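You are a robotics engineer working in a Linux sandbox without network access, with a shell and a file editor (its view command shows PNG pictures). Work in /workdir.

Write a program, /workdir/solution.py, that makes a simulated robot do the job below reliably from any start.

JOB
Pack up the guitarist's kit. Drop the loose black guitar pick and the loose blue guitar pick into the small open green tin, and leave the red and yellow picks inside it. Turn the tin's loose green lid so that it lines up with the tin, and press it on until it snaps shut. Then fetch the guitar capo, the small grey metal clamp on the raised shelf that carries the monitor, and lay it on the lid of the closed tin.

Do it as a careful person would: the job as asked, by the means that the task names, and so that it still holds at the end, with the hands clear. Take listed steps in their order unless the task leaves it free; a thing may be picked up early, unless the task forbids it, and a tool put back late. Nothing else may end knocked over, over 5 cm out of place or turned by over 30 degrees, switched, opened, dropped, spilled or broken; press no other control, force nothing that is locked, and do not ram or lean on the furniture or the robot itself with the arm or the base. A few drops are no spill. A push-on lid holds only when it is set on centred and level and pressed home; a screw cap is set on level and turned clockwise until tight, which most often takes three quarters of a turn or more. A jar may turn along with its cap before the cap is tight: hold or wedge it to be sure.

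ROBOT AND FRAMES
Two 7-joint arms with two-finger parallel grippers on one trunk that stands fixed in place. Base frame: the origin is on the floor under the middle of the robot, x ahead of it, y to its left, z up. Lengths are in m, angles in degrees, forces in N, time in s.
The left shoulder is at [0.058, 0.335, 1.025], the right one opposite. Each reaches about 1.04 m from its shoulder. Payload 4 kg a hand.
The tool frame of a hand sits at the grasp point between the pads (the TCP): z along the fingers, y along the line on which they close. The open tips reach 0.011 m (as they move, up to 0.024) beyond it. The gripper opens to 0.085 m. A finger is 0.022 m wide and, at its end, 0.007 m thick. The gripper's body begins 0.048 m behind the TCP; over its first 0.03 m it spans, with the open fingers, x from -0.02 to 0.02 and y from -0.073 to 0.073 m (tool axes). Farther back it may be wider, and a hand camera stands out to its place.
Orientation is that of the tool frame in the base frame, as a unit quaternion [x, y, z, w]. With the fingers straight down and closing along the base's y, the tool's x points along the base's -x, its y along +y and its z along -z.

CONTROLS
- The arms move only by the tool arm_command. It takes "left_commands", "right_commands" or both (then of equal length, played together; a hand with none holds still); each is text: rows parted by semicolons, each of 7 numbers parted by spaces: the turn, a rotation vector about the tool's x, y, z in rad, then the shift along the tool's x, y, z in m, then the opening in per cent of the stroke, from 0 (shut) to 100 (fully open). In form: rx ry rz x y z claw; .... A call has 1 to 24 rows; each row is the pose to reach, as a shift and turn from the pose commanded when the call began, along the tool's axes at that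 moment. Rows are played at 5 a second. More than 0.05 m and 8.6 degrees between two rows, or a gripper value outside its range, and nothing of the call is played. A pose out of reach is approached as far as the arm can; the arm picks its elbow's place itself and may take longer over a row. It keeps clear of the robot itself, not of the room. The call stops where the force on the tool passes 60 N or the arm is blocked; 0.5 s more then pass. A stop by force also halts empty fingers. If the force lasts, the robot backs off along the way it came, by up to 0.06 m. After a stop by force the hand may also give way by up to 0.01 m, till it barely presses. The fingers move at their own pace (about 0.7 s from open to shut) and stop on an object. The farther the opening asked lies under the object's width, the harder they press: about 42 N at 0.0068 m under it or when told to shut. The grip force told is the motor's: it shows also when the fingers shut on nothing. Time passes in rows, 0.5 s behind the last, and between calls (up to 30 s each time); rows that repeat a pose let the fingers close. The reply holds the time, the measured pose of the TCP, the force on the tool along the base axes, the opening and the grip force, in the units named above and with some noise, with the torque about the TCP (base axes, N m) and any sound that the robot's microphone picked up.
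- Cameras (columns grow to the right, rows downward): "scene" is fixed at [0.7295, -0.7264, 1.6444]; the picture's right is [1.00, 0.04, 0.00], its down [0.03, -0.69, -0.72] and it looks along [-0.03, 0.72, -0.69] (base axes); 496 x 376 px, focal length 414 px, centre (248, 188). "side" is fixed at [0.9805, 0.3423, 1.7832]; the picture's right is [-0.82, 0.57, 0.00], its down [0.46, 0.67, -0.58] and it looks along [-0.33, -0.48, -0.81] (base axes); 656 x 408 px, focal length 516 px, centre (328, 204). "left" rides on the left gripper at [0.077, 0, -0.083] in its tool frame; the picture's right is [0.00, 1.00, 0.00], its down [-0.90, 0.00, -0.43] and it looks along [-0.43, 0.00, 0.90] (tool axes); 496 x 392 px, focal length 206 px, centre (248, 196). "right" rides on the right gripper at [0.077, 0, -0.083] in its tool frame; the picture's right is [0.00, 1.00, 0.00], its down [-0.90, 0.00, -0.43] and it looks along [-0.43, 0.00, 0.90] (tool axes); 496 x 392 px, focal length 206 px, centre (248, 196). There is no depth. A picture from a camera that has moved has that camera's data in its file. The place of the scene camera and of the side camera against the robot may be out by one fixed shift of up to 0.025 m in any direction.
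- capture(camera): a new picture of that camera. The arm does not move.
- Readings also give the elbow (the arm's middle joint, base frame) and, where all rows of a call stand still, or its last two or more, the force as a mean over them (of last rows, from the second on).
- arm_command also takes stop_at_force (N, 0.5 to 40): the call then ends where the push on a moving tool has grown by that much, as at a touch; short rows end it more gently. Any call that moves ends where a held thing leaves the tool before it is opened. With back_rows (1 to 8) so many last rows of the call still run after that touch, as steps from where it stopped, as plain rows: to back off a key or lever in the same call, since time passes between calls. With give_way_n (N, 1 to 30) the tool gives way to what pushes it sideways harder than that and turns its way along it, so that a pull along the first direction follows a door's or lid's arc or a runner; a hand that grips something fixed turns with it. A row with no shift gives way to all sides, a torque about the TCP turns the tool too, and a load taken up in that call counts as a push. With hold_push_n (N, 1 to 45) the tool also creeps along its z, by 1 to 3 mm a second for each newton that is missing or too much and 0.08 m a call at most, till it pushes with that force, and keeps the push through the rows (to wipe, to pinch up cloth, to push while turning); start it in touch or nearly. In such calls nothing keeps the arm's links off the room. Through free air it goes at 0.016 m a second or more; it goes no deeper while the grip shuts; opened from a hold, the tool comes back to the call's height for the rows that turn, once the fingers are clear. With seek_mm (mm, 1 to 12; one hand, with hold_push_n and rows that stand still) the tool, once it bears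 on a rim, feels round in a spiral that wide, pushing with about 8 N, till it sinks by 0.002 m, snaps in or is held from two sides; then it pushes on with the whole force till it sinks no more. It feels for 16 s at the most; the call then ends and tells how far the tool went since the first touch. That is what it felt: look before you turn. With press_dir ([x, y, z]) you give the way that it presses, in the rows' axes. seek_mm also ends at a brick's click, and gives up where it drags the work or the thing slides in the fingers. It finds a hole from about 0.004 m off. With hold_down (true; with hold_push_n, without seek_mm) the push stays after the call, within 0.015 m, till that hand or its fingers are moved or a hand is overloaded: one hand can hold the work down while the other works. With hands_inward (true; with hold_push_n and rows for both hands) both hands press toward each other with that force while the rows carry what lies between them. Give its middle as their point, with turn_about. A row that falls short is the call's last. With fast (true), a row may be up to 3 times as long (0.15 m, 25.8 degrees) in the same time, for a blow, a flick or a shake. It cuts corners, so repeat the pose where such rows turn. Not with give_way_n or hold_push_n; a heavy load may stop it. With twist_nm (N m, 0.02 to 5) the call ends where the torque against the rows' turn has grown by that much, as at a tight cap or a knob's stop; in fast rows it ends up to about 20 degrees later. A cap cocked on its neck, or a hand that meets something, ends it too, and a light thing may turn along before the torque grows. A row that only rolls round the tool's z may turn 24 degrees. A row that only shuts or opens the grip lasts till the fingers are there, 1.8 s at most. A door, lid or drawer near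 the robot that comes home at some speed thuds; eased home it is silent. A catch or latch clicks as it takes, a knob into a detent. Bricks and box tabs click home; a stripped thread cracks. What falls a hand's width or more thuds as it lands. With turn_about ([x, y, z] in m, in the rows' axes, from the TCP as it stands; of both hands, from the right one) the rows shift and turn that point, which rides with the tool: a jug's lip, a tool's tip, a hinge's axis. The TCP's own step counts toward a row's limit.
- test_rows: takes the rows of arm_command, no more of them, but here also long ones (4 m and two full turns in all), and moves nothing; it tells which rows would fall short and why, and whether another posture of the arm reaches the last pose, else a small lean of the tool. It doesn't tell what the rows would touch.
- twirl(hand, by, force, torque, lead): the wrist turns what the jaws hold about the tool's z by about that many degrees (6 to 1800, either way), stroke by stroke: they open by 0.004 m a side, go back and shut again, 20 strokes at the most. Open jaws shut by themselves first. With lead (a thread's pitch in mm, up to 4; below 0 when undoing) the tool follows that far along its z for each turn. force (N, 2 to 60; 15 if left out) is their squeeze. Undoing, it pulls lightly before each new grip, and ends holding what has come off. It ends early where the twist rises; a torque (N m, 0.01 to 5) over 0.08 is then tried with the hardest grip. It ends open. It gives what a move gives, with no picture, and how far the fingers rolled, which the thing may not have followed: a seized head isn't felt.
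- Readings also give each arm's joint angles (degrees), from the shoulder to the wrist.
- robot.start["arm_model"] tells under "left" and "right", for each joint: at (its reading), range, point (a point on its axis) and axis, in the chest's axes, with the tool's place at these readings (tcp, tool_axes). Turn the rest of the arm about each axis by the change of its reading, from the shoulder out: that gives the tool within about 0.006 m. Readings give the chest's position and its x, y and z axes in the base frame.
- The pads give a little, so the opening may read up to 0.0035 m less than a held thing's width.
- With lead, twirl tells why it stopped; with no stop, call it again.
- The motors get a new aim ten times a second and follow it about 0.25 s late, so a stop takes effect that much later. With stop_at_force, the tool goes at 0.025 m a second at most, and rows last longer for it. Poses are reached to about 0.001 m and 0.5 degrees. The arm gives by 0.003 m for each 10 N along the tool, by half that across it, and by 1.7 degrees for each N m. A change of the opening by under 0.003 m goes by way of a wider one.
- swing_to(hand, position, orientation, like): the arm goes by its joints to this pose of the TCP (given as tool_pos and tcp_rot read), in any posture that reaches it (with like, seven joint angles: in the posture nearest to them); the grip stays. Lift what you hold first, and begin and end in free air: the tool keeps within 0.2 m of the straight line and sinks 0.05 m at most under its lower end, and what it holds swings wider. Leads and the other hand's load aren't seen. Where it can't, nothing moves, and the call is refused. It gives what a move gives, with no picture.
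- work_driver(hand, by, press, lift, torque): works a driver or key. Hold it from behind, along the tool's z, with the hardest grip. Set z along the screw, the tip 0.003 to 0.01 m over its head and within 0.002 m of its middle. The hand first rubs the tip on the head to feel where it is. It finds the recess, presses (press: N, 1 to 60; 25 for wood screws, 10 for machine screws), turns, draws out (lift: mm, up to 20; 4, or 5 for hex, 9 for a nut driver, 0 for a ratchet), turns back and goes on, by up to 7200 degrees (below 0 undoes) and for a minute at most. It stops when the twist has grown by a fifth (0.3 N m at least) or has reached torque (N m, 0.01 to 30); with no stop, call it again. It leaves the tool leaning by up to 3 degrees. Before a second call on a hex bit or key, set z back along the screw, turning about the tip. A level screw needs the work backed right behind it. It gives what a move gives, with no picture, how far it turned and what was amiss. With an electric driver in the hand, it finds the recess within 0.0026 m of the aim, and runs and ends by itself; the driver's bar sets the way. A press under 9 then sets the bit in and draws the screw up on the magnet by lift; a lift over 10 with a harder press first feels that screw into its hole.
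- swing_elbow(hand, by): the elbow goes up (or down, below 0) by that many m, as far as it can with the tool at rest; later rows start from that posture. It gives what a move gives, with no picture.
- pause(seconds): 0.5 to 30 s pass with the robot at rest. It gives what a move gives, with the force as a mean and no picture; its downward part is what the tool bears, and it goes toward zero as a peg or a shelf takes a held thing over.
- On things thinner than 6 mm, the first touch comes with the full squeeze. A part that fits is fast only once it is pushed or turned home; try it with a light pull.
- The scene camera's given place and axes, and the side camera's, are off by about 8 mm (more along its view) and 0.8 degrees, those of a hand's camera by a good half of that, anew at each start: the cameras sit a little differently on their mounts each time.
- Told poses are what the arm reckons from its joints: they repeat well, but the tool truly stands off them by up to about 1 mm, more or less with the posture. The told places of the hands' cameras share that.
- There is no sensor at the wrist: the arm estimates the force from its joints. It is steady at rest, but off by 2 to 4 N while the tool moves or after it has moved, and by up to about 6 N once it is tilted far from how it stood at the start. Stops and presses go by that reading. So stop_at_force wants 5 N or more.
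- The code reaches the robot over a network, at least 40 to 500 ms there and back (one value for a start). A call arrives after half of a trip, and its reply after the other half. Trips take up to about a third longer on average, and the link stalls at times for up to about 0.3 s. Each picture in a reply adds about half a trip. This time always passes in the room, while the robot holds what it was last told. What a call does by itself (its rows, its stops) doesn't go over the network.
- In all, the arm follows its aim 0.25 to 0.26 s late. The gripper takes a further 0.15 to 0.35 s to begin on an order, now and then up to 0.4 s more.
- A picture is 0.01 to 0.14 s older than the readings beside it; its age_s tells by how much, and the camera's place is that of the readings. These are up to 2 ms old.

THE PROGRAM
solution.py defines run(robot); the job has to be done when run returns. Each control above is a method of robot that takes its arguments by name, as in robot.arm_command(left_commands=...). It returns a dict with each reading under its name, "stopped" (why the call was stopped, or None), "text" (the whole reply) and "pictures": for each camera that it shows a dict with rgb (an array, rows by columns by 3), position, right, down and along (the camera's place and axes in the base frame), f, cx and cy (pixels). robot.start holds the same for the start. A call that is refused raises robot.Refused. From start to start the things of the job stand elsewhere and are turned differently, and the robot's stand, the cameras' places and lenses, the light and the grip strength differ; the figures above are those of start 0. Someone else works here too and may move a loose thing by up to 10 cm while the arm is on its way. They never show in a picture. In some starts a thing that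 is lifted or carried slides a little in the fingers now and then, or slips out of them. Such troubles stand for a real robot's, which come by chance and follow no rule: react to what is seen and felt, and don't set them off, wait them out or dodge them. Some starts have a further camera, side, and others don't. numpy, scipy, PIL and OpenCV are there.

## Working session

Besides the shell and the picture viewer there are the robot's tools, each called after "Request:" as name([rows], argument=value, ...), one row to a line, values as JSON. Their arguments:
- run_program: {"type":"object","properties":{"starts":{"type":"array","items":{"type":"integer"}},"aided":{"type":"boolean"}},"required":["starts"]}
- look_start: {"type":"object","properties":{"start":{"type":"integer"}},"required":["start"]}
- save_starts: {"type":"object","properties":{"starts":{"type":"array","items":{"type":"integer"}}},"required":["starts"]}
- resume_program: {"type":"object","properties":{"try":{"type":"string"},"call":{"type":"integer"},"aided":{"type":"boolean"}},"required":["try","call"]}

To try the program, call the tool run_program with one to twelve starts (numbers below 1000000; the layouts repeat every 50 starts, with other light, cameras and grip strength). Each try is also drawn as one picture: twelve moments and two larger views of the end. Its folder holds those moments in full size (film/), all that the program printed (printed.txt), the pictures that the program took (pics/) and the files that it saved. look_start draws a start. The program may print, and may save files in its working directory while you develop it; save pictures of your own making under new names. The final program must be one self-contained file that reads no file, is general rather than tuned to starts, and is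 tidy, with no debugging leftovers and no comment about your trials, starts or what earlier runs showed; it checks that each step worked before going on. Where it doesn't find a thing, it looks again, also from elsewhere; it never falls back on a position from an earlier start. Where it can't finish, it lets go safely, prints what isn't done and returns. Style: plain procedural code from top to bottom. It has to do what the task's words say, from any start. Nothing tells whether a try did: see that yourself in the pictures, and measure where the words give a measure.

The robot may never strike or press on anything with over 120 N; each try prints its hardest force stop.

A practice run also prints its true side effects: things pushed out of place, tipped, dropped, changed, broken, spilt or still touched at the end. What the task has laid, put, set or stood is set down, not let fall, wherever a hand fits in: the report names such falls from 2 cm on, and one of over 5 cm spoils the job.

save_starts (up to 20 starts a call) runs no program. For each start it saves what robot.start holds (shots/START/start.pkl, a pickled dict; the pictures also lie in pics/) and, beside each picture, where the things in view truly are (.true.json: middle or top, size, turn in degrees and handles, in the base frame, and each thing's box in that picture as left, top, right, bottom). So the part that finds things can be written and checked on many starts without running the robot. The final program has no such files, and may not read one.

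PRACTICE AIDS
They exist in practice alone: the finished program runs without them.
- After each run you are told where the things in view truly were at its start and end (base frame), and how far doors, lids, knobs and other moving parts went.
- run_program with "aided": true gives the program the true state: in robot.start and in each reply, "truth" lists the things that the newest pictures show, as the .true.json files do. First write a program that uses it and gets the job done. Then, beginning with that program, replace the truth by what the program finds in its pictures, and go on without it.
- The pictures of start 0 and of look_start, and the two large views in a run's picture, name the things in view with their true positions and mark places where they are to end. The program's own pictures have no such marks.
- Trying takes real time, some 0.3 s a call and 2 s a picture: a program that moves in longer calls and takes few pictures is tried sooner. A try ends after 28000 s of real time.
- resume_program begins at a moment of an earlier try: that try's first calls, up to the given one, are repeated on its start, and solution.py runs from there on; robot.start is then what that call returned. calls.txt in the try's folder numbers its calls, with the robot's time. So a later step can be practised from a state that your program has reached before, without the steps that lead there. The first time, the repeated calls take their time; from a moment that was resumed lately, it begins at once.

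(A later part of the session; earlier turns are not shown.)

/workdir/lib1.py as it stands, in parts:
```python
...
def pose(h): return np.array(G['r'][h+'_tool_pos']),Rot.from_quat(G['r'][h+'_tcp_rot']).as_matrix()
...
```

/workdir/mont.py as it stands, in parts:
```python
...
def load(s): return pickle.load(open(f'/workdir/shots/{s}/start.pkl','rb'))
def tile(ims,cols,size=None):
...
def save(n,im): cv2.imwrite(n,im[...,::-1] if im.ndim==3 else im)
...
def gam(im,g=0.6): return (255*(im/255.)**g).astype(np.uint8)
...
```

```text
RES {'k': 1, 'h': 'l', 'side': 1, 'lean': 33, 'off': -0.5, 'under': 1.2, 'pre': 1.5, 'rel': -23, 'ok': 1, 'g1': -0.3, 'f1': 1.3, 'g2': -0.3, 'f2': 1.9, 'dz0': -0.1, 'dz1': 0.1, 'ef': -0.3, 'es': 0.1, 'roll': 0.03, 'dF': 4.0, 'moved': 0, 'dyaw': 0, 'tilt': 2}
RES {'k': 1, 'h': 'l', 'side': 1, 'lean': 20, 'off': 0.0, 'under': 2.4, 'pre': 1.5, 'rel': -24, 'ok': 0, 'g1': -0.9, 'f1': 2.8, 'g2': -2.7, 'f2': 0.1, 'dz0': -0.1, 'dz1': 0.5, 'ef': 0.7, 'es': -0.8, 'roll': -0.1, 'dF': 3.0, 'moved': 1, 'dyaw': 1, 'tilt': 0}
RES {'k': 1, 'h': 'l', 'side': 1, 'lean': 26, 'off': 0.0, 'under': 1.8, 'pre': 0.0, 'rel': -23, 'ok': 0, 'g1': -0.9, 'f1': 0.7, 'g2': -1.8, 'f2': 0.0, 'dz0': -0.3, 'dz1': 0.7, 'ef': -0.3, 'es': -0.2, 'roll': -0.32, 'dF': 1.6, 'moved': 2, 'dyaw': 1, 'tilt': 0}
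RES {'k': 1, 'h': 'l', 'side': 1, 'lean': 20, 'off': -0.5, 'under': 1.2, 'pre': 1.5, 'rel': -22, 'ok': 0, 'g1': -0.6, 'f1': 1.7, 'g2': -1.5, 'f2': 0.1, 'dz0': -0.2, 'dz1': 0.5, 'ef': 0.2, 'es': -1.1, 'roll': -0.1, 'dF': 3.0, 'moved': 1, 'dyaw': 0, 'tilt': 0}
RES {'k': 1, 'h': 'l', 'side': 1, 'lean': 33, 'off': -0.5, 'under': 1.2, 'pre': 1.5, 'rel': -22, 'ok': 0, 'g1': -0.6, 'f1': 1.9, 'g2': -1.5, 'f2': 0.1, 'dz0': -0.2, 'dz1': 0.3, 'ef': 1.0, 'es': 0.8, 'roll': 0.06, 'dF': 3.2, 'moved': 1, 'dyaw': 1, 'tilt': 0}
RES {'k': 1, 'h': 'l', 'side': -1, 'lean': 33, 'off': -0.5, 'under': 2.4, 'pre': 0.0, 'rel': 27, 'ok': 1, 'g1': -0.3, 'f1': 3.9, 'g2': -0.3, 'f2': 3.6, 'dz0': -0.2, 'dz1': 0.4, 'ef': -0.0, 'es': -0.5, 'roll': -0.06, 'dF': 1.0, 'moved': 1, 'dyaw': -1, 'tilt': 3}
RES {'k': 1, 'h': 'l', 'side': -1, 'lean': 33, 'off': 0.0, 'under': 2.4, 'pre': 1.5, 'rel': 27, 'ok': 0, 'g1': -0.6, 'f1': 2.5, 'g2': -2.7, 'f2': 0.1, 'dz0': 0.0, 'dz1': 0.4, 'ef': 0.6, 'es': 0.4, 'roll': -0.06, 'dF': 2.9, 'moved': 1, 'dyaw': -1, 'tilt': 0}

start 31: the program ran to its end; ended at 183 s after 150 calls; force stops 0; side effects: none; picture: runs/012_start31/film.png
truly, at the start (base frame, m): guitar pick middle [0.722, -0.02, 0.821], turned -71.0 degrees; pick tin middle [0.539, -0.011, 0.83], turned -179.0 degrees; guitar pick middle [0.728, 0.134, 0.821], turned 114.0 degrees; guitar capo middle [0.988, -0.258, 0.987], turned -93.0 degrees; tin lid middle [0.63, 0.25, 0.824], turned -90.0 degrees
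truly, at the end (base frame, m): guitar pick middle [0.722, -0.019, 0.821], turned -76.0 degrees; pick tin middle [0.539, -0.011, 0.83], turned -179.0 degrees; guitar pick middle [0.723, 0.136, 0.821], turned 111.0 degrees; guitar capo middle [0.988, -0.258, 0.987], turned -93.0 degrees; tin lid middle [0.63, 0.25, 0.824], turned -90.0 degrees; input trim knob middle [0.938, 0.104, 0.934], turned to 135.0 degrees (shut 0.0, open 270.0); speaker level knob middle [0.938, 0.07, 0.934], turned to 135.0 degrees (shut 0.0, open 270.0); attack knob middle [0.939, 0.151, 0.876], turned to 175.0 degrees (shut 0.0, open 270.0); headphone level knob middle [0.94, 0.04, 0.935], turned to 68.0 degrees (shut 0.0, open 270.0); round cover cap middle [0.913, 0.126, 0.821], turned -90.0 degrees; threshold knob middle [0.939, 0.209, 0.876], turned to 150.0 degrees (shut 0.0, open 270.0); big gain knob middle [0.936, 0.066, 0.863], turned to 202.0 degrees (shut 0.0, open 270.0); release knob middle [0.939, 0.122, 0.847], turned to 110.0 degrees (shut 0.0, open 270.0); ctrl key middle [0.71, -0.078, 0.827], slid to -0.0 (shut 0.0, open 0.002); ratio knob middle [0.939, 0.18, 0.847], turned to 170.0 degrees (shut 0.0, open 270.0); caps key middle [0.747, -0.081, 0.827], slid to -0.0 (shut 0.0, open 0.002)
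truly, parts that move: ctrl key slides from 0 (shut) to 2 (open) mm: -0 at the start, -0 to -0 on the way, -0 at the end; fn key slides from 0 (shut) to 2 (open) mm: -0 at the start, -0 to -0 on the way, -0 at the end; shift key slides from 0 (shut) to 2 (open) mm: -0 at the start, -0 to -0 on the way, -0 at the end; alt key slides from 0 (shut) to 2 (open) mm: -0 at the start, -0 to -0 on the way, -0 at the end; letter z key slides from 0 (shut) to 2 (open) mm: -0 at the start, -0 to -0 on the way, -0 at the end; caps key slides from 0 (shut) to 2 (open) mm: -0 at the start, -0 to -0 on the way, -0 at the end; letter a key slides from 0 (shut) to 2 (open) mm: -0 at the start, -0 to -0 on the way, -0 at the end; letter x key slides from 0 (shut) to 2 (open) mm: -0 at the start, -0 to -0 on the way, -0 at the end
 'rel': 11, 'ok': 1, 'g1': -0.6, 'f1': 1.9, 'g2': -0.6, 'f2': 1.2, 'dz0': -0.3, 'dz1': 0.3, 'ef': 0.0, 'es': -0.0, 'roll': 0.07, 'dF': 3.5, 'moved': 0, 'dyaw': 0, 'tilt': 0}
RES {'k': 1, 'h': 'l', 'side': 1, 'lean': 20, 'off': -1.5, 'under': 1.8, 'pre': 0.0, 'rel': 17, 'ok': 0, 'g1': -1.4, 'f1': 0.9, 'g2': -1.8, 'f2': 0.0, 'dz0': 0.6, 'dz1': 0.5, 'ef': -1.0, 'es': 0.3, 'roll': 0.02, 'dF': 1.8, 'moved': 1, 'dyaw': 1, 'tilt': 0}
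RES {'k': 1, 'h': 'l', 'side': -1, 'lean': 33, 'off': 0.0, 'under': 2.4, 'pre': 1.5, 'rel': 65, 'ok': 1, 'g1': -0.6, 'f1': 3.9, 'g2': -0.6, 'f2': 3.3, 'dz0': 0.4, 'dz1': 0.4, 'ef': 0.1, 'es': -0.6, 'roll': 0.01, 'dF': 4.3, 'moved': 0, 'dyaw': 0, 'tilt': 0}
RES {'k': 1, 'h': 'l', 'side': -1, 'lean': 33, 'off': 0.0, 'under': 1.8, 'pre': 1.5, 'rel': 65, 'ok': 0, 'g1': -0.6, 'f1': 2.1, 'g2': -2.2, 'f2': 0.1, 'dz0': 0.6, 'dz1': 0.4, 'ef': 0.3, 'es': -0.4, 'roll': 0.48, 'dF': 2.6, 'moved': 1, 'dyaw': -3, 'tilt': 0}
RES {'k': 1, 'h': 'l', 'side': 0, 'lean': 33, 'off': -1.5, 'under': 1.8, 'pre': 0.7, 'rel': -51, 'ok': 1, 'g1': -0.2, 'f1': 2.5, 'g2': -0.2, 'f2': 2.3, 'dz0': 0.3, 'dz1': 0.5, 'ef': -0.0, 'es': 0.4, 'roll': -0.16, 'dF': 2.6, 'moved': 1, 'dyaw': 1, 'tilt': 6}
RES {'k': 1, 'h': 'l', 'side': -1, 'lean': 8, 'off': -3.0, 'under': 1.8, 'pre': 0.0, 'rel': 63, 'ok': 0, 'g1': -1.4, 'f1': 1.3, 'g2': -2.2, 'f2': 0.1, 'dz0': 0.4, 'dz1': 0.5, 'ef': -0.5, 'es': -0.2, 'roll': -0.04, 'dF': 1.4, 'moved': 1, 'dyaw': -2, 'tilt': 0}
RES {'k': 1, 'h': 'l', 'side': 0, 'lean': 26, 'off': -0.5, 'under': 1.8, 'pre': 1.5, 'rel': -52, 'ok': 1, 'g1': -0.2, 'f1': 2.7, 'g2': -0.2, 'f2': 2.4, 'dz0': 0.4, 'dz1': 0.5, 'ef': -0.3, 'es': 0.4, 'roll': 0.01, 'dF': 1.8, 'moved': 1, 'dyaw': 0, 'tilt': 0}
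RES {'k': 1, 'h': 'l', 'side': 1, 'lean': 8, 'off': -3.0, 'under': 2.4, 'pre': 0.7, 'rel': 14, 'ok': 0, 'g1': -1.8, 'f1': 0.1, 'g2': -2.2, 'f2': 0.0, 'dz0': 0.6, 'dz1': 0.6, 'ef': -1.3, 'es': -1.2, 'roll': -0.08, 'dF': 2.4, 'moved': 1, 'dyaw': 3, 'tilt': 0}
RES {'k': 1, 'h': 'l', 'side': -1, 'lean': 26, 'off': 0.0, 'under': 1.2, 'pre': 1.5, 'rel': 65, 'ok': 1, 'g1': -0.6, 'f1': 0.7, 'g2': -0.6, 'f2': 0.8, 'dz0': 0.5, 'dz1': 0.3, 'ef': -0.0, 'es': -0.3, 'roll': -0.03, 'dF': 4.4, 'moved': 0, 'dyaw': -1, 'tilt': 0}
RES {'k': 1, 'h': 'l', 'side': -1, 'lean': 26, 'off': 0.0, 'under': 1.2, 'pre': 0.7, 'rel': 63, 'ok': 0, 'g1': -0.6, 'f1': 1.0, 'g2': -1.0, 'f2': 0.1, 'dz0': 0.6, 'dz1': 0.2, 'ef': -0.3, 'es': -0.6, 'roll': 0.03, 'dF': 3.5, 'moved': 1, 'dyaw': -2, 'tilt': 0}
```

```bash
cd /workdir; cat > tab3.py <<'E'
import glob,sys,numpy as np
R=[]
for f in sorted(sum([glob.glob(f'runs/{a}_start*/printed.txt')+glob.glob(f'runs/{a}_start*/res.txt') for a in sys.argv[1:]],[])):
    for l in open(f):
        if l.startswith('RES'):
            d=eval(l[4:]); d['s']=int(f.split('start')[1].split('/')[0])
            if abs(d['dz0'])<3: R.append(d)
def by(keys,sel=lambda d:True):
    g={}
    for d in R:
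        if sel(d): g.setdefault(tuple(abs(d[k]) if k=='side' else d[k] for k in keys),[]).append(d['ok'])
    print(keys,'  '.join(f"{k}:{sum(v)}/{len(v)}" for k,v in sorted(g.items())))
if __name__=='__main__':
    by(['side']);by(['side','lean']);by(['side','under']);by(['side','pre']);by(['side','s'])
    for d in R:
        if d['side']==0 and not d['ok']: print({k:v for k,v in d.items() if k not in('side','ok','tilt')})
E
python3 tab3.py 012
```

```text
['side'] (0,):38/52  (1,):36/88
['side', 'lean'] (0, 8):3/3  (0, 14):6/10  (0, 20):8/10  (0, 26):10/12  (0, 33):11/17  (1, 8):2/12  (1, 14):2/11  (1, 20):8/14  (1, 26):5/17  (1, 33):19/34
['side', 'under'] (0, 1.2):11/14  (0, 1.8):14/20  (0, 2.4):13/18  (1, 1.2):11/33  (1, 1.8):14/27  (1, 2.4):11/28
['side', 'pre'] (0, 0.0):9/15  (0, 0.7):10/14  (0, 1.5):19/23  (1, 0.0):13/29  (1, 0.7):7/26  (1, 1.5):16/33
['side', 's'] (0, 1):2/3  (0, 5):8/10  (0, 7):4/7  (0, 10):14/16  (0, 16):5/11  (0, 20):3/3  (0, 31):2/2  (1, 1):3/15  (1, 5):6/8  (1, 7):4/11  (1, 10):1/2  (1, 16):0/3  (1, 20):7/15  (1, 24):8/18  (1, 31):7/16
{'k': 1, 'h': 'l', 'lean': 14, 'off': 0.0, 'under': 1.8, 'pre': 0.7, 'rel': 23, 'g1': -1.7, 'f1': 0.2, 'g2': -1.4, 'f2': 0.0, 'dz0': -0.3, 'dz1': 2.0, 'ef': 0.3, 'es': -1.9, 'roll': 0.07, 'dF': 2.5, 'moved': 11, 'dyaw': -4, 's': 1}
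{'k': 0, 'h': 'r', 'lean': 26, 'off': -1.0, 'under': 1.8, 'pre': 0.0, 'rel': 20, 'g1': -5.1, 'f1': 26.8, 'g2': -1.7, 'f2': 0.2, 'dz0': 0.2, 'dz1': 1.7, 'ef': -0.7, 'es': 0.3, 'roll': 0.1, 'dF': 2.3, 'moved': 9, 'dyaw': 0, 's': 10}
{'k': 1, 'h': 'r', 'lean': 33, 'off': -1.5, 'under': 1.2, 'pre': 0.7, 'rel': -6, 'g1': -1.5, 'f1': 0.0, 'g2': -1.5, 'f2': 0.0, 'dz0': 0.8, 'dz1': 1.4, 'ef': 0.3, 'es': 0.5, 'roll': 0.03, 'dF': 2.9, 'moved': 4, 'dyaw': -1, 's': 10}
{'k': 0, 'h': 'l', 'lean': 20, 'off': 0.0, 'under': 1.2, 'pre': 0.7, 'rel': -35, 'g1': -0.7, 'f1': 0.5, 'g2': -1.0, 'f2': 0.1, 'dz0': -0.7, 'dz1': 0.4, 'ef': 0.4, 'es': -0.2, 'roll': -0.04, 'dF': 2.3, 'moved': 1, 'dyaw': 3, 's': 16}
{'k': 0, 'h': 'l', 'lean': 14, 'off': 0.0, 'under': 1.8, 'pre': 0.0, 'rel': -24, 'g1': -1.7, 'f1': 0.8, 'g2': -2.3, 'f2': 0.0, 'dz0': -1.0, 'dz1': 0.5, 'ef': -0.0, 'es': 0.4, 'roll': 0.19, 'dF': 0.5, 'moved': 1, 'dyaw': 2, 's': 16}
{'k': 0, 'h': 'l', 'lean': 14, 'off': 0.0, 'under': 2.4, 'pre': 0.0, 'rel': -22, 'g1': -2.3, 'f1': 2.3, 'g2': -3.0, 'f2': 0.0, 'dz0': -1.2, 'dz1': 0.7, 'ef': 0.8, 'es': 0.1, 'roll': 0.13, 'dF': 6.1, 'moved': 2, 'dyaw': 4, 's': 16}
{'k': 0, 'h': 'l', 'lean': 20, 'off': -0.5, 'under': 2.4, 'pre': 0.0, 'rel': -18, 'g1': -1.7, 'f1': 2.2, 'g2': -2.5, 'f2': 0.1, 'dz0': -1.1, 'dz1': 0.5, 'ef': 0.6, 'es': 0.3, 'roll': 0.01, 'dF': 6.9, 'moved': 3, 'dyaw': 5, 's': 16}
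{'k': 0, 'h': 'l', 'lean': 33, 'off': -1.0, 'under': 2.4, 'pre': 1.5, 'rel': -13, 'g1': -0.2, 'f1': 4.2, 'g2': -0.2, 'f2': 3.5, 'dz0': -1.2, 'dz1': 0.8, 'ef': -0.1, 'es': 3.1, 'roll': 0.12, 'dF': 9.0, 'moved': 1, 'dyaw': 0, 's': 16}
{'k': 1, 'h': 'l', 'lean': 26, 'off': 0.0, 'under': 1.8, 'pre': 0.7, 'rel': -28, 'g1': -2.3, 'f1': 0.1, 'g2': -1.7, 'f2': 0.0, 'dz0': -0.9, 'dz1': 0.5, 'ef': -0.4, 'es': 3.2, 'roll': -0.07, 'dF': 3.2, 'moved': 4, 'dyaw': 6, 's': 16}
{'k': 0, 'h': 'r', 'lean': 33, 'off': -1.5, 'under': 1.8, 'pre': 1.5, 'rel': 61, 'g1': -1.5, 'f1': 1.8, 'g2': -2.2, 'f2': 0.1, 'dz0': 0.2, 'dz1': 0.5, 'ef': 0.3, 'es': -0.2, 'roll': -0.03, 'dF': 4.6, 'moved': 2, 'dyaw': -3, 's': 5}
{'k': 1, 'h': 'l', 'lean': 14, 'off': -3.0, 'under': 2.4, 'pre': 0.0, 'rel': -24, 'g1': -1.7, 'f1': 2.3, 'g2': -3.1, 'f2': 0.1, 'dz0': 0.3, 'dz1': 0.9, 'ef': -0.4, 'es': -0.1, 'roll': 0.04, 'dF': 1.6, 'moved': 1, 'dyaw': -2, 's': 5}
{'k': 0, 'h': 'l', 'lean': 33, 'off': -1.5, 'under': 1.2, 'pre': 0.0, 'rel': -39, 'g1': -1.1, 'f1': 0.0, 'g2': -1.1, 'f2': 0.1, 'dz0': 1.0, 'dz1': 0.5, 'ef': 0.1, 'es': 0.0, 'roll': -0.09, 'dF': 3.1, 'moved': 0, 'dyaw': 0, 's': 7}
{'k': 0, 'h': 'l', 'lean': 33, 'off': -1.5, 'under': 1.8, 'pre': 1.5, 'rel': -39, 'g1': -1.1, 'f1': 1.5, 'g2': -1.8, 'f2': 0.0, 'dz0': 1.3, 'dz1': 0.2, 'ef': 0.2, 'es': -1.3, 'roll': -0.14, 'dF': 1.3, 'moved': 1, 'dyaw': 1, 's': 7}
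{'k': 0, 'h': 'l', 'lean': 33, 'off': -1.0, 'under': 2.4, 'pre': 1.5, 'rel': -38, 'g1': -1.5, 'f1': 3.5, 'g2': -3.0, 'f2': 0.1, 'dz0': 0.9, 'dz1': 0.6, 'ef': 0.4, 'es': -0.9, 'roll': 0.01, 'dF': 4.0, 'moved': 1, 'dyaw': 4, 's': 7}
```

```bash
cd /workdir; ls runs/012_start16 runs/012_start16/film; python3 - <<'E'
import cv2,glob
from mont import *
fs=sorted(glob.glob('runs/012_start16/film/*.png'))
print([cv2.imread(f).shape for f in fs][:3])
ims=[cv2.imread(f)[...,::-1] for f in (fs[3],fs[9],fs[10],fs[-1])]
save('v/a.png',tile([cv2.resize(i,(760,int(760*i.shape[0]/i.shape[1]))) for i in ims],2))
E
```

```text
runs/012_start16:
calls.txt
film
film.png
log.pkl
pics
printed.txt
solution.py

runs/012_start16/film:
00_0s.png
01_17s.png
02_28s.png
03_46s.png
04_63s.png
05_73s.png
06_91s.png
07_103s.png
08_121s.png
09_142s.png
10_158s.png
11_179s.png
[(400, 640, 3), (400, 640, 3), (400, 640, 3)]
```

View /workdir/v/a.png

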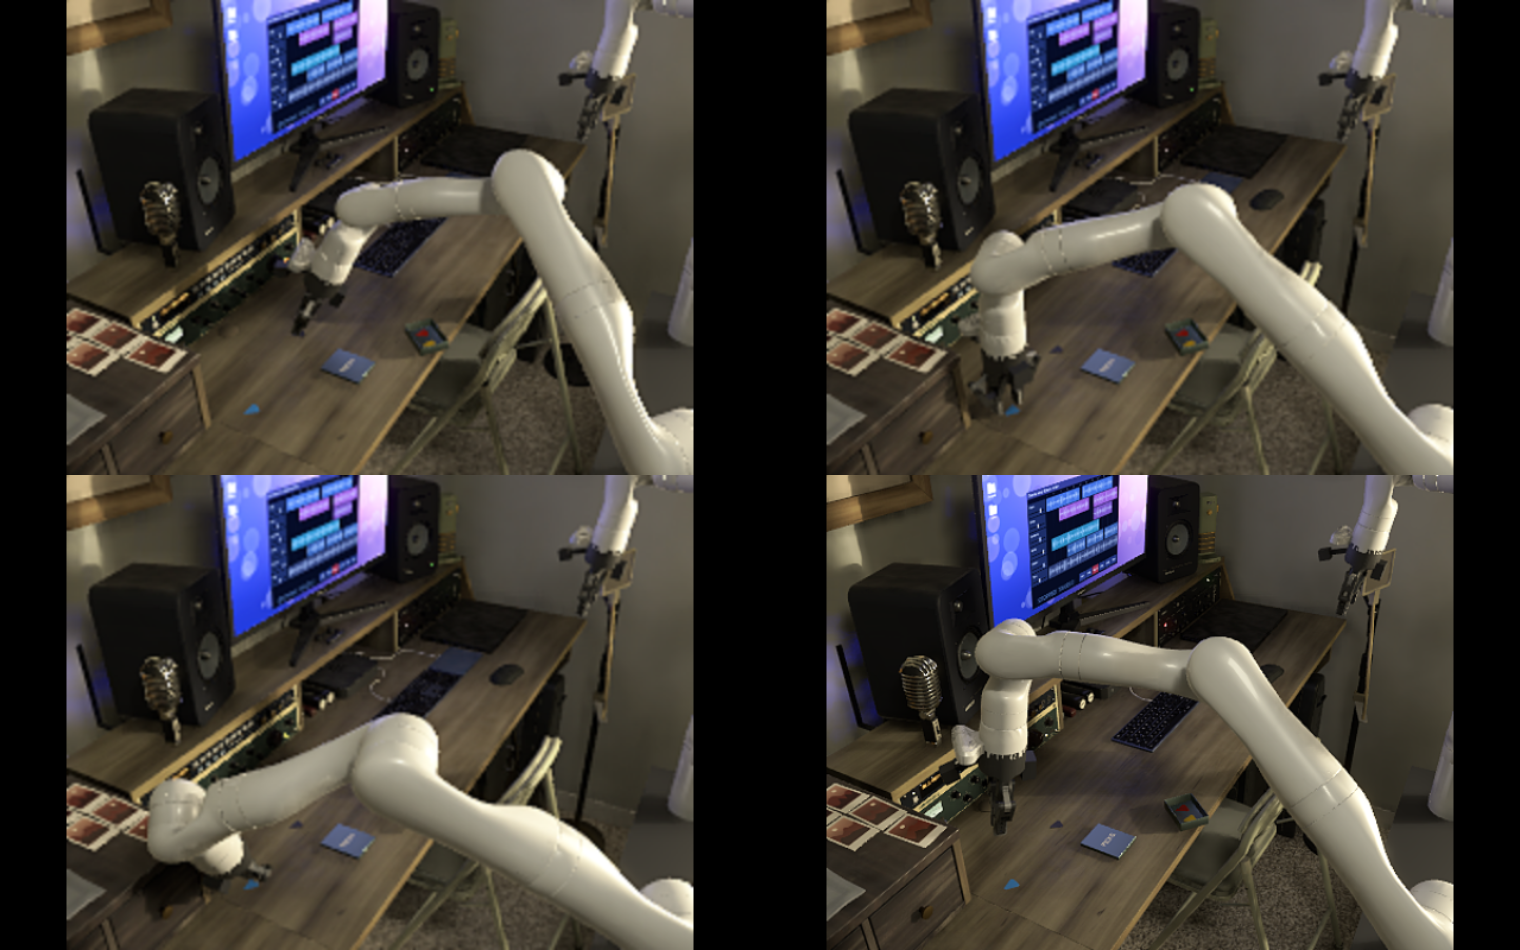

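```bash
cd /workdir; cat > data.py <<'E'
import pickle,glob
def logs(pat):
    return {f.split('/')[1]:pickle.load(open(f,'rb')) for f in sorted(glob.glob(f'runs/{pat}/log.pkl'))}
E
python3 - <<'E'
from mont import *
from data import *
L=logs('012*')
ims=[]
for k,l in L.items():
    e=[x for x in l if x['tag']=='hover'][0]
    im=e['pic']['rgb'][180:330,160:336]
    im=cv2.resize(gam(im,0.7),None,fx=2.2,fy=2.2,interpolation=cv2.INTER_CUBIC); cv2.putText(im,k[4:]+e['hand'],(3,14),0,0.5,(255,255,0),1); ims.append(im)
for k,l in L.items():
    e=[x for x in l if x['tag']=='held'][:1]
    if not e: continue
    im=e[0]['pic']['rgb'][180:330,160:336]
    im=cv2.resize(gam(im,0.7),None,fx=2.2,fy=2.2,interpolation=cv2.INTER_CUBIC); cv2.putText(im,k[4:]+e[0]['hand'],(3,14),0,0.5,(255,255,0),1); ims.append(im)
save('v/a.png',tile(ims,4))
E
```

```text
(no output)
```

View /workdir/v/a.png

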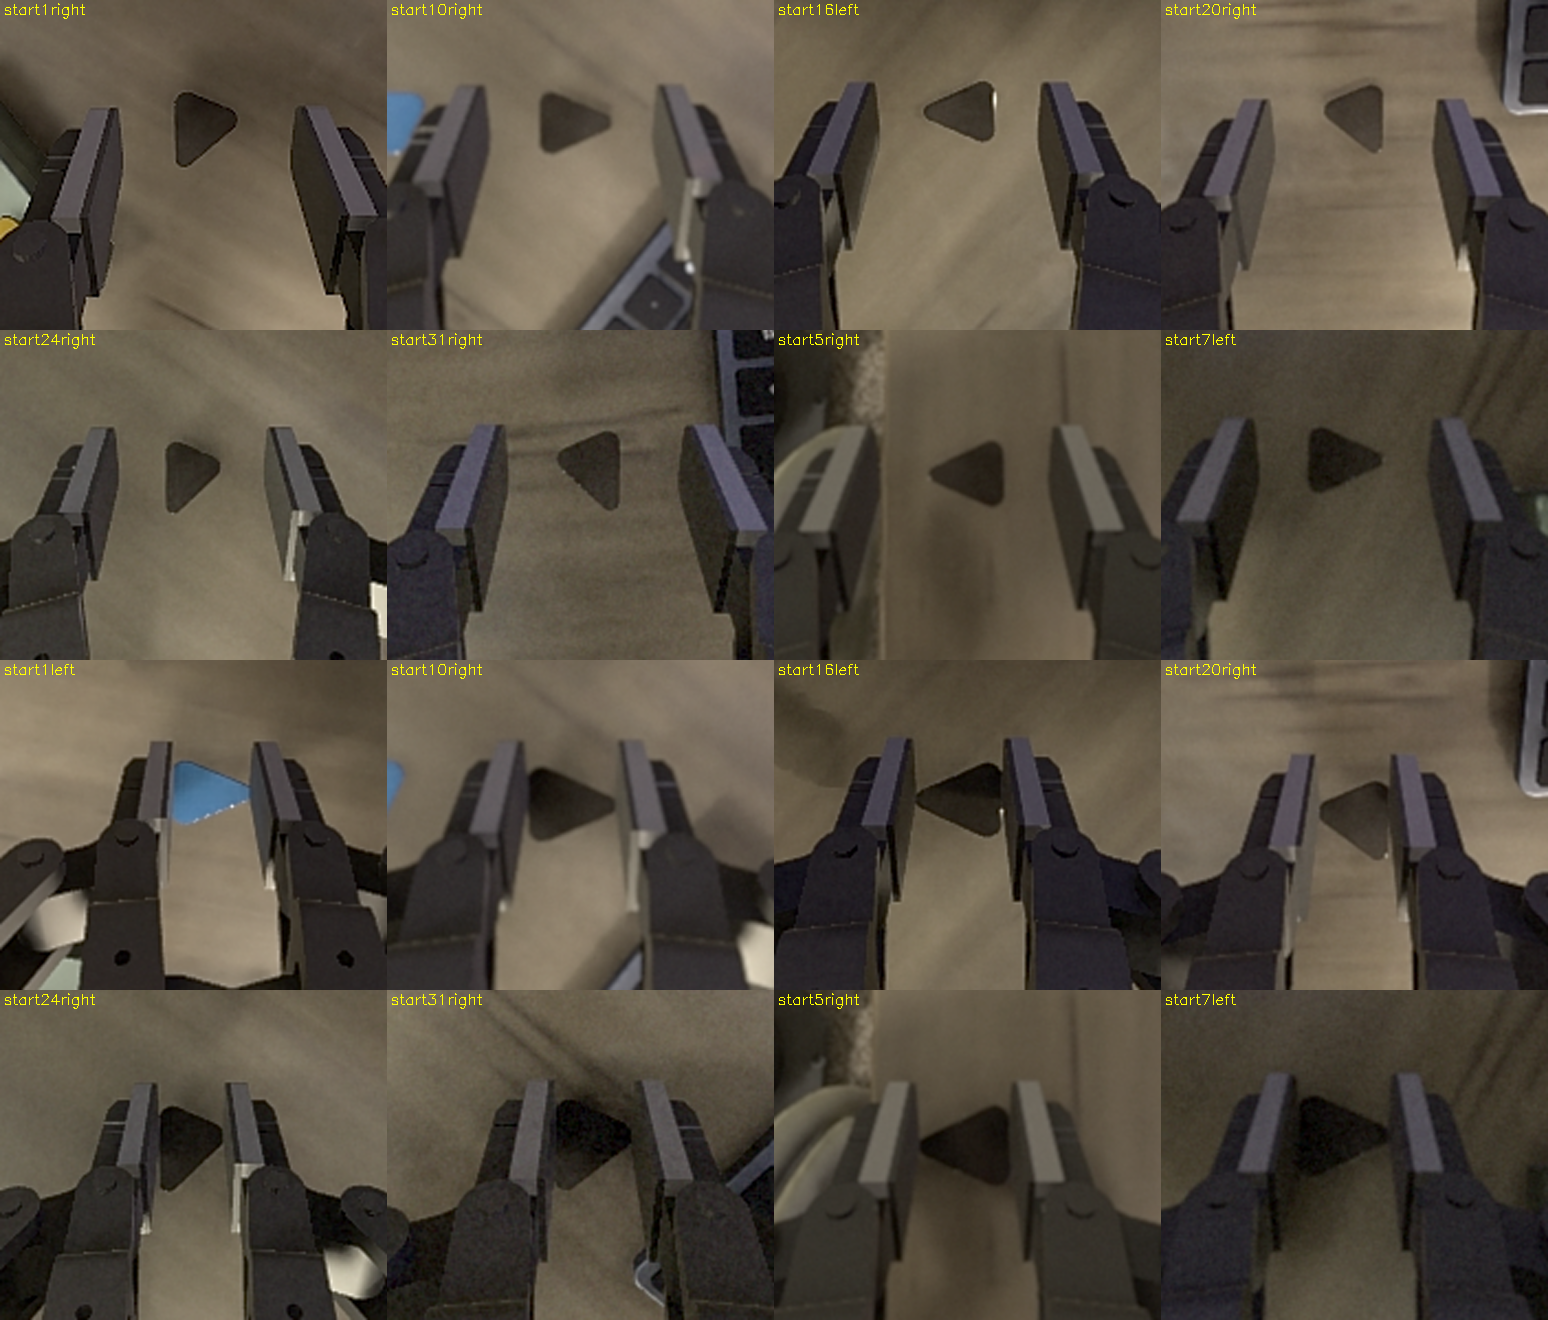

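```bash
cd /workdir; python3 - <<'E'
from data import *
import numpy as np
L=logs('012*'); P=[];A=[]
for k,l in L.items():
    for e in l:
        p,R=e['pose']; c=e['pic']
        P.append(R.T@(c['position']-p)); A.append([R.T@c[a] for a in('right','down','along')])
print(np.median(P,0),np.std(P,0),np.median(A,0))
E
cat > motion.py <<'E'
"""Packs the guitarist's kit: two picks into the tin, the lid pressed on, the capo laid on top."""
import cv2
import numpy as np
from scipy.spatial.transform import Rotation

# A thing's place is [x, y, z of its top, heading of its long axis]; metres and degrees.
DESK, SHELF = 0.82, 0.975
TIN = np.array([0.082, 0.062, 0.020])
LID = np.array([0.086, 0.066, 0.008])
BAR = np.array([0.070, 0.015, 0.016])
PICK_HEIGHT, TIN_FLOOR, CLOSED_TOP = 0.0012, DESK + 0.004, DESK + 0.022
CAPO_MIDDLE = 0.018
# Ways to pinch a pick by its rim: turn from its axis, width, middle (toward the tip, to the left).
PINCHES = ((0, 0.0254, 0, 0), (66.3, 0.021, -0.00615, -0.00115), (-66.3, 0.021, -0.00615, 0.00115))
# Tall furniture round the work area (place, length and width): the rack with the shelf, the drawer unit.
FURNITURE = [(np.array([1.125, 0, SHELF, 0]), (0.40, 2.0)), (np.array([0.975, 0.63, 0.985, 0]), (0.40, 0.50))]

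SHOULDER = {'left': np.array([0.058, 0.335, 1.025]), 'right': np.array([0.058, -0.335, 1.025])}
WRIST_REACH = 0.712
FULL_GAP = 0.085
UP = np.array([0.0, 0.0, 1.0])

state = {}


# ---------------------------------------------------------------- geometry

def unit(az):
    return np.array([np.cos(np.radians(az)), np.sin(np.radians(az)), 0.0])


def wrap(angle, period=360):
    return (angle + period / 2) % period - period / 2


def apart(a, b):
    return np.hypot(a[0] - b[0], a[1] - b[1])


def at_height(place, z):
    return np.array([place[0], place[1], z])


def bearing(hand, pos):
    return np.degrees(np.arctan2(pos[1] - SHOULDER[hand][1], pos[0] - SHOULDER[hand][0]))


def frame(az, lean):
    """Tool axes with the fingers leaning toward heading az, the camera on top and the jaws level."""
    z = unit(az) * np.sin(np.radians(lean)) - UP * np.cos(np.radians(lean))
    y = unit(az - 90)
    return np.column_stack([np.cross(y, z), y, z])


def tip_length(gap):
    """How far the fingertips stand out beyond the TCP; they move on an arc."""
    return np.sqrt(0.0572 ** 2 - (gap / 2 - 0.005) ** 2) - 0.0329


def toe(az, lean, gap):
    """From the TCP to the middle between the two lowest corners of the fingertips."""
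    return frame(az, lean) @ [-0.011, 0, tip_length(gap)]


def reachable(hand, pos, az, lean):
    wrist = pos - 0.31 * frame(az, lean)[:, 2]
    return np.linalg.norm(wrist - SHOULDER[hand]) < WRIST_REACH and abs(wrap(az - bearing(hand, pos))) < 140


def hand_points(gap):
    """Points on the outside of fingers, gripper, camera and wrist, in the tool frame."""
    points = []
    for back, outs, half in ((0, (0, 0.008), 0.011), (0.008, (0, 0.008), 0.011), (0.017, (0, 0.015), 0.0135),
                             (0.028, (0, 0.018), 0.0135), (0.039, (0, 0.014, 0.028), 0.02), (0.052, (0, 0.016, 0.033), 0.02)):
        points += [(x, side * (gap / 2 + out), tip_length(gap) - back) for x in (-half, 0, half) for out in outs for side in (-1, 1)]
    points += [(x, y, -0.05) for x in (-0.02, 0.02) for y in np.linspace(-0.07, 0.07, 7)]
    points += [(x, y, z) for x, z in ((0.096, -0.072), (0.108, -0.095)) for y in (-0.022, 0.022)]
    points += [(0.08, y, z) for y in (-0.045, 0.045) for z in (-0.14, -0.18)]
    points += [0.047 * unit(a) + z * UP for a in range(0, 360, 45) for z in (-0.09, -0.14, -0.19, -0.24)]
    return np.array(points)


def clearance(pos, az, lean, gap, boxes):
    """Least distance between the hand and upright boxes; negative inside one."""
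    points = pos + hand_points(gap) @ frame(az, lean).T
    least = 1.0
    for place, size in boxes:
        rel = points - place[:3]
        out = np.column_stack([abs(rel @ unit(place[3])) - size[0] / 2, abs(rel @ unit(place[3] + 90)) - size[1] / 2, rel[:, 2]])
        least = min(least, (np.linalg.norm(np.maximum(out, 0), axis=1) + np.minimum(out.max(axis=1), 0)).min())
    return least


def crowding(pos, az, lean, gap, but):
    """Cost of coming near the furniture or any known thing except the one named."""
    sizes = {'tin': TIN, 'lid': LID, 'black': (0.024, 0.02), 'blue': (0.024, 0.02)}
    things = [(place, sizes[name]) for name, place in state['places'].items() if name != but]
    return (max(0, 0.004 - clearance(pos, az, lean, gap, things)) * 1000
            + max(0, 0.015 - clearance(pos, az, lean, gap, FURNITURE)) * 200)


# ---------------------------------------------------------------- arms

def read(hand, what):
    return np.array(state['reply'][f'{hand}_{what}'])


def tool_pose(hand):
    return read(hand, 'tool_pos'), Rotation.from_quat(read(hand, 'tcp_rot')).as_matrix()


def adopt_measured_pose(hand):
    pos, axes = tool_pose(hand)
    az = np.degrees(np.arctan2(axes[0, 1], -axes[1, 1]))
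    lean = np.degrees(np.arctan2(axes[:, 2] @ unit(az), -axes[2, 2]))
    state[hand].update(pos=pos, axes=axes, lean=lean, az=bearing(hand, pos) + wrap(az - bearing(hand, pos)))


def move(hand, pos=None, az=None, lean=None, gap=None, step=0.04, hold=0, **options):
    """Goes straight to a pose; what is left out stays. Returns why it was stopped, or None."""
    arm = state[hand]
    start = np.array([*arm['pos'], arm['az'], arm['lean']])
    goal = np.array([*(arm['pos'] if pos is None else pos), arm['az'] if az is None else az, arm['lean'] if lean is None else lean])
    goal[3] = bearing(hand, goal) + wrap(goal[3] - bearing(hand, goal))
    arm['gap'] = arm['gap'] if gap is None else gap
    change = goal - start
    count = int(np.ceil(max(0.5, np.linalg.norm(change[:3]) / step, np.linalg.norm(change[3:]) / 7.5)))
    way = [start + change * min(1, (i + 1) / count) for i in range(count + hold)]
    for first in range(0, len(way), 24):
        part = way[first:first + 24]
        rows = [[*Rotation.from_matrix(arm['axes'].T @ frame(*pose[3:])).as_rotvec(),
                 *(arm['axes'].T @ (pose[:3] - arm['pos'])), min(100, arm['gap'] / 0.000851)] for pose in part]
        text = ';'.join(' '.join(f'{value:.5f}' for value in row) for row in rows)
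        state['reply'] = state['robot'].arm_command(**{f'{hand}_commands': text}, **options)
        trace(hand, goal, options)#DEBUG
        if state['reply']['stopped'] or 'hold_push_n' in options:
            adopt_measured_pose(hand)
            return state['reply']['stopped']
        arm.update(pos=part[-1][:3], az=part[-1][3], lean=part[-1][4], axes=frame(*part[-1][3:]))
    return None


def rise(hand, by, **options):
    return move(hand, state[hand]['pos'] + by * UP, **options)


def lift_clear(hand, z):
    """Raises an empty hand to at least this height."""
    for _ in range(2):
        if state[hand]['pos'][2] < z - 0.002:
            move(hand, at_height(state[hand]['pos'], z))


def feel_down(hand, pos, **options):
    """Sinks slowly toward pos until it touches; returns how far above pos it ended."""
    move(hand, pos, step=0.003, stop_at_force=5, **options)
    return read(hand, 'tool_pos')[2] - pos[2]


def park(hand):
    if not state[hand]['parked']:
        lift_clear(hand, DESK + 0.08)
        move(hand, [0.40, 0.46 if hand == 'left' else -0.46, 1.10], 0, 15)
        state[hand]['parked'] = True


def travel(hand, pos, az, lean, gap):
    """Brings an empty hand to a pose over the desk, with the other arm out of the way."""
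    park('right' if hand == 'left' else 'left')
    arm = state[hand]
    arm['parked'] = False
    if apart(arm['pos'], pos) > 0.03 or abs(wrap(arm['az'] - az)) > 25:
        lift_clear(hand, DESK + 0.07)
        if pos[2] < DESK + 0.07:
            move(hand, at_height(pos, DESK + 0.07), az, lean, gap)
    move(hand, pos, az, lean, gap, hold=1)

E
cat > fake.py <<'E'
import pickle
np.set_printoptions(precision=4,suppress=True,linewidth=200)
LOG=[]; TXT=open('trace.txt','w')
def say(*a): print(*a,file=TXT,flush=True)
def trace(hand,goal,options):
    r=state['reply']; state['truth']=r.get('truth')
    extra=[l for l in r['text'].split('\n') if not l.startswith(('left','right','chest','time','stopped'))]
    st=r['stopped'] and ('TOUCH' if 'as much as was asked' in r['stopped'] else r['stopped'][:110])
    say('  %s t=%.0f'%(hand[0],r['time']),goal[:3],'%.0f %.0f'%tuple(goal[3:]),'err',((read(hand,'tool_pos')-goal[:3])*1000).round(1),'F',r[hand+'_force'],'g',r[hand+'_finger_gap'],r[hand+'_finger_force'],'q',np.round(r[hand+'_joint angles']).astype(int),st or '',extra or '',options or '')
def things(name): return [t for t in state['truth'] if t['name']==name]
def log_view(hand,picture,tag,truth):
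    state['truth']=truth
    LOG.append(dict(pic=picture,hand=hand,tag=tag,gap=float(read(hand,'finger_gap')),force=float(read(hand,'finger_force')),pose=tool_pose(hand),truth=truth,places={k:v.copy() for k,v in state['places'].items()}))
    say('LOOK',len(LOG)-1,hand,tag)
def dump(): pickle.dump(LOG,open('log.pkl','wb'))
E
cat > fakevision.py <<'E'
def look(hand,tag=''):
    r=state['robot'].capture(camera=hand); log_view(hand,r['pictures'][hand],tag,r.get('truth')); return r['truth']
def true_place(view,name,near=None):
    n={'tin':'pick tin','lid':'tin lid','capo':'guitar capo'}.get(name,'guitar pick')
    ts=[t for t in view if t['name']==n]
    if n=='guitar pick':
        if name not in state.setdefault('ids',{}):
            state['ids'][name]=[t for t in ts if t['centre'][2]<0.823][0 if name=='black' else 1]['centre']
        ts=[min(ts,key=lambda t:apart(t['centre'],state['ids'][name] if near is None else near))]
    if not ts: return None
    t=ts[0]; c=t['centre']
    if name=='capo': return np.array([*(np.array(c)-0.022*unit(t['yaw']+90))[:2],c[2]+0.004,t['yaw']])
    return np.array([c[0],c[1],t['foot_top_z'][1],t['yaw']+(-90 if n=='guitar pick' else 90)])
def find(view,name,near=None): return true_place(view,name,near)
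def survey(names):
    for x,y in ((0.46,0.25),(0.46,0.0),(0.64,0.0),(0.64,0.25)):
        travel('left',np.array([x,y,0.955]),0,25,FULL_GAP); view=look('left','survey')
    for n in names: state['places'][n]=true_place(state['robot'].start['truth'] if n not in state['places'] and n!='lid' else view,n,state['places'].get(n))
E
cat > job.py <<'E'

# ---------------------------------------------------------------- picks

def pinch_pose(pick, way, flip, lean):
    """TCP and heading that put the fingertips' low corners on the desk at both ends of a pinch."""
    turn, width, forward, left = PINCHES[way]
    az = pick[3] + turn + flip
    slope = np.tan(np.radians(lean))
    middle = pick[:3] + forward * unit(pick[3]) + left * unit(pick[3] + 90) - PICK_HEIGHT * UP
    return middle - 0.00035 * (1 / slope - slope) * unit(az) - toe(az, lean, width + 0.007), az


def plan_pinch(name, misses):
    """The hand, way, side and lean that reach the pick with most room; ways that missed cost more."""
    pick = state['places'][name]
    options = []
    for hand in SHOULDER:
        for way in range(len(PINCHES)):
            for flip in (-90, 90):
                for lean in (17, 23, 29, 35, 42):
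                    pos, az = pinch_pose(pick, way, flip, lean)
                    if reachable(hand, pos + 0.03 * UP, az, lean):
                        cost = (crowding(pos, az, lean, PINCHES[way][1] + 0.007, name) + (way > 0) + lean / 60
                                + abs(wrap(az - bearing(hand, pos))) / 120 + 0.2 * state[hand]['parked']
                                + 0.35 * misses.count((hand, way, flip)))
                        options.append((cost, hand, way, flip, lean))
    return min(options)[1:] if options else None


def pinch(name, misses):
    """One try at lifting a pick by its rim; returns the hand that holds it, or None."""
    for _ in range(4):
        plan = plan_pinch(name, misses)
        if plan is None:
            return None
        hand, way, flip, lean = plan
        expected = state['places'][name]
        pos, az = pinch_pose(expected, way, flip, lean)
        travel(hand, pos + 0.03 * UP, az, lean, 0.05)
        pick = find(look(hand, 'pick hover ' + name), name, expected)
        if pick is None:
            survey([name])
            return None
        state['places'][name] = pick
        if apart(pick, expected) < 0.006 and abs(wrap(pick[3] - expected[3])) < 12:
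            break
    else:
        return None
    width = PINCHES[way][1]
    pos, az = pinch_pose(pick, way, flip, lean)
    move(hand, pos + 0.015 * UP, az, gap=width + 0.007, stop_at_force=8)
    if feel_down(hand, pos - 0.005 * UP) < 0.008:
        # A light squeeze holds the thin rim; a hard one rides over it.
        rise(hand, -0.0015, gap=width - (0.0018, 0.0023, 0.0014)[len(misses) % 3], hold=2)
        rise(hand, 0.01, step=0.004)
        say('PINCH', name, plan, holds_pick(hand))#DEBUG
        if holds_pick(hand):
            return hand
    misses.append((hand, way, flip))
    move(hand, gap=width + 0.007, hold=1)
    return None


def holds_pick(hand):
    return read(hand, 'finger_force') > 0.45


def over_tin(hand, z):
    """A pose with the fingertips over the middle of the tin, as near to the present lean as reach allows."""
    tin = state['places']['tin']
    az = bearing(hand, tin)
    for lean in np.arange(state[hand]['lean'], 56, 3):
        pos = at_height(tin, z) - toe(az, lean, 0.024)
        if reachable(hand, pos + 0.02 * UP, az, lean):
            break
    return pos, az, lean


def drop_in_tin(hand, name):
    """Carries the held pick low to the tin and lets go inside it; tells whether it is seen there."""
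    rise(hand, 0.022, step=0.01)
    for _ in range(4):
        expected = state['places']['tin']
        move(hand, *over_tin(hand, DESK + 0.032), step=0.025, hold=1)
        if not holds_pick(hand):
            break
        tin = find(look(hand, 'tin hover'), 'tin', expected)
        if tin is None:
            break
        state['places']['tin'] = tin
        if apart(tin, expected) < 0.01:
            feel_down(hand, over_tin(hand, TIN_FLOOR + 0.007)[0])
            break
    move(hand, gap=state[hand]['gap'] + 0.008, hold=2)
    lift_clear(hand, DESK + 0.075)
    move(hand, gap=0.07, hold=1)
    view = look(hand, 'dropped ' + name)
    pick = find(view, name, state['places']['tin'])
    return apart(pick, state['places']['tin']) < 0.03


def stow_pick(name):
    misses = []
    for _ in range(24):
        hand = pinch(name, misses)
        if hand:
            if drop_in_tin(hand, name):
                del state['places'][name]
                return True
            survey([name, 'tin'])
    return False


# ---------------------------------------------------------------- lid

def lid_pose(place, flip, lean):
    """TCP and heading for jaws that span the width of a lid lying at this place."""
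    az = place[3] + flip
    back = min(0.008, 0.003 / np.tan(np.radians(lean)) - 0.003 * np.tan(np.radians(lean)))
    return place[:3] - (LID[2] - 0.001) * UP - back * unit(az) - toe(az, lean, LID[1]), az


def plan_lid():
    """The hand, side and lean with which the lid can be both lifted and set on the tin."""
    lid, tin = state['places']['lid'], state['places']['tin']
    seat = np.array([tin[0], tin[1], CLOSED_TOP, tin[3]])
    options = []
    for hand in SHOULDER:
        for lean in range(12, 53, 5):
            for flip in (0, 180):
                pos, az = lid_pose(lid, flip, lean)
                for tin_flip in (0, 180):
                    end, end_az = lid_pose(seat, tin_flip, lean)
                    if reachable(hand, pos + 0.035 * UP, az, lean) and reachable(hand, end + 0.02 * UP, end_az, lean):
                        cost = (crowding(pos, az, lean, 0.078, 'lid') + lean / 30
                                + max(0, 0.015 - clearance(end, end_az, lean, 0.078, FURNITURE)) * 200
                                + (abs(wrap(az - bearing(hand, pos))) + abs(wrap(end_az - bearing(hand, end)))) / 200)
                        options.append((cost, hand, flip, end_az, lean))
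    return min(options)[1:] if options else None


def close_tin():
    plan = plan_lid()
    say('LID', plan)#DEBUG
    if plan is None:
        return False
    hand, flip, end_az, lean = plan
    for _ in range(3):
        expected = state['places']['lid']
        pos, az = lid_pose(expected, flip, lean)
        travel(hand, pos + 0.035 * UP, az, lean, FULL_GAP)
        lid = state['places']['lid'] = find(look(hand, 'lid hover'), 'lid', expected)
        if apart(lid, expected) < 0.006:
            break
    pos, az = lid_pose(lid, flip, lean)
    move(hand, pos + 0.015 * UP, az, gap=0.078, stop_at_force=8)
    feel_down(hand, pos)
    move(hand, gap=0.06, hold=2)
    rise(hand, 0.032, step=0.01)
    tin = state['places']['tin']
    flip = 0 if abs(wrap(end_az - tin[3])) < 90 else 180
    pos, az = lid_pose(np.array([tin[0], tin[1], CLOSED_TOP, tin[3]]), flip, lean)
    move(hand, pos + 0.02 * UP - 0.075 * unit(az), az, step=0.03, hold=1)
    tin = state['places']['tin'] = find(look(hand, 'tin ahead'), 'tin', tin)
    pos, az = lid_pose(np.array([tin[0], tin[1], CLOSED_TOP, tin[3]]), flip, lean)
    move(hand, pos + 0.012 * UP, az, step=0.02, hold=1)
    view = look(hand, 'lid over tin')
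    lid = find(view, 'lid', tin)
    say('LIDERR', (lid - tin)[:2] * 1000, wrap(lid[3] - tin[3], 180))#DEBUG
    move(hand, state[hand]['pos'] + at_height(tin - lid, 0), state[hand]['az'] + wrap(tin[3] - lid[3], 180), hold=1)
    left = feel_down(hand, at_height(state[hand]['pos'], pos[2] - 0.003))
    say('SEAT', left, true_place(state['truth'], 'lid'), true_place(state['truth'], 'tin'))#DEBUG
    move(hand, hold=8, hold_push_n=25, press_dir=list(-state[hand]['axes'][2]))
    snapped = 'snap' in state['reply']['text']
    say('SNAP', snapped, true_place(state['truth'], 'lid'), true_place(state['truth'], 'tin'))#DEBUG
    move(hand, gap=0.078, hold=2)
    lift_clear(hand, DESK + 0.085)
    state['places']['lid'] = find(look(hand, 'closed'), 'lid', tin)
    return snapped


# ---------------------------------------------------------------- capo

def capo_pose(bar, lean):
    az = wrap(bar[3] + 90, 180)
    return bar[:3] - (BAR[2] - 0.002) * UP + 0.003 * unit(az) - toe(az, lean, BAR[0]), az


def lay_capo():
    hand, lean = 'right', 55
    travel(hand, np.array([0.80, -0.30, 1.07]), 0, lean, FULL_GAP)
    bar = find(look(hand, 'shelf'), 'capo')
    for _ in range(3):
        expected = bar
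        pos, az = capo_pose(bar, lean)
        move(hand, pos + 0.028 * UP - 0.015 * unit(az), az, hold=1)
        bar = find(look(hand, 'capo hover'), 'capo', bar)
        if apart(bar, expected) < 0.006:
            break
    pos, az = capo_pose(bar, lean)
    move(hand, pos + 0.022 * UP, az, stop_at_force=8)
    feel_down(hand, pos)
    move(hand, gap=0.058, hold=2)
    rise(hand, 0.015, step=0.005)
    look(hand, 'capo held')
    move(hand, state[hand]['pos'] - 0.13 * unit(0), step=0.025)
    lid = state['places']['lid']
    options = []
    for az in range(-60, 121, 5):
        middle = at_height(lid, CLOSED_TOP + BAR[2]) - CAPO_MIDDLE * unit(az)
        pos = middle - (BAR[2] - 0.002) * UP + 0.003 * unit(az) - toe(az, lean, BAR[0])
        if reachable(hand, pos + 0.03 * UP, az, lean):
            options.append((abs(wrap(az + 90 - lid[3], 180)) / 100 + (wrap(az - bearing(hand, pos)) / 50) ** 2, az, pos))
    _, az, pos = min(options, key=lambda option: option[0])
    move(hand, pos + 0.02 * UP, az, step=0.025, hold=1)
    look(hand, 'capo over lid')
    left = feel_down(hand, pos - 0.006 * UP)
    say('LAY', left)#DEBUG
    move(hand, gap=FULL_GAP, hold=2)
    lift_clear(hand, DESK + 0.085)
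    look(hand, 'capo laid')
    return True


def run(robot):
    state.update(robot=robot, reply=robot.start, places={})
    for hand in SHOULDER:
        state[hand] = {'gap': FULL_GAP, 'parked': False}
        adopt_measured_pose(hand)
    try:
        survey(['tin', 'lid', 'black', 'blue'])
        done = [stow_pick('black'), stow_pick('blue'), close_tin(), lay_capo()]
        say('DONE', done)
        for hand in SHOULDER:
            park(hand)
    finally:
        dump()
E
cat motion.py fake.py fakevision.py job.py > solution.py; python3 -c "import solution"; rm -f trace.txt
```

```text
[ 7.65631736e-02  7.01579541e-05 -8.22905181e-02] [0.0004736  0.0006112  0.00041013] [[ 3.20852617e-04  1.00000163e+00  1.15655758e-04]
 [-9.02863140e-01  2.69604120e-04 -4.29978424e-01]
 [-4.30017815e-01  2.70100745e-04  9.02880483e-01]]
```

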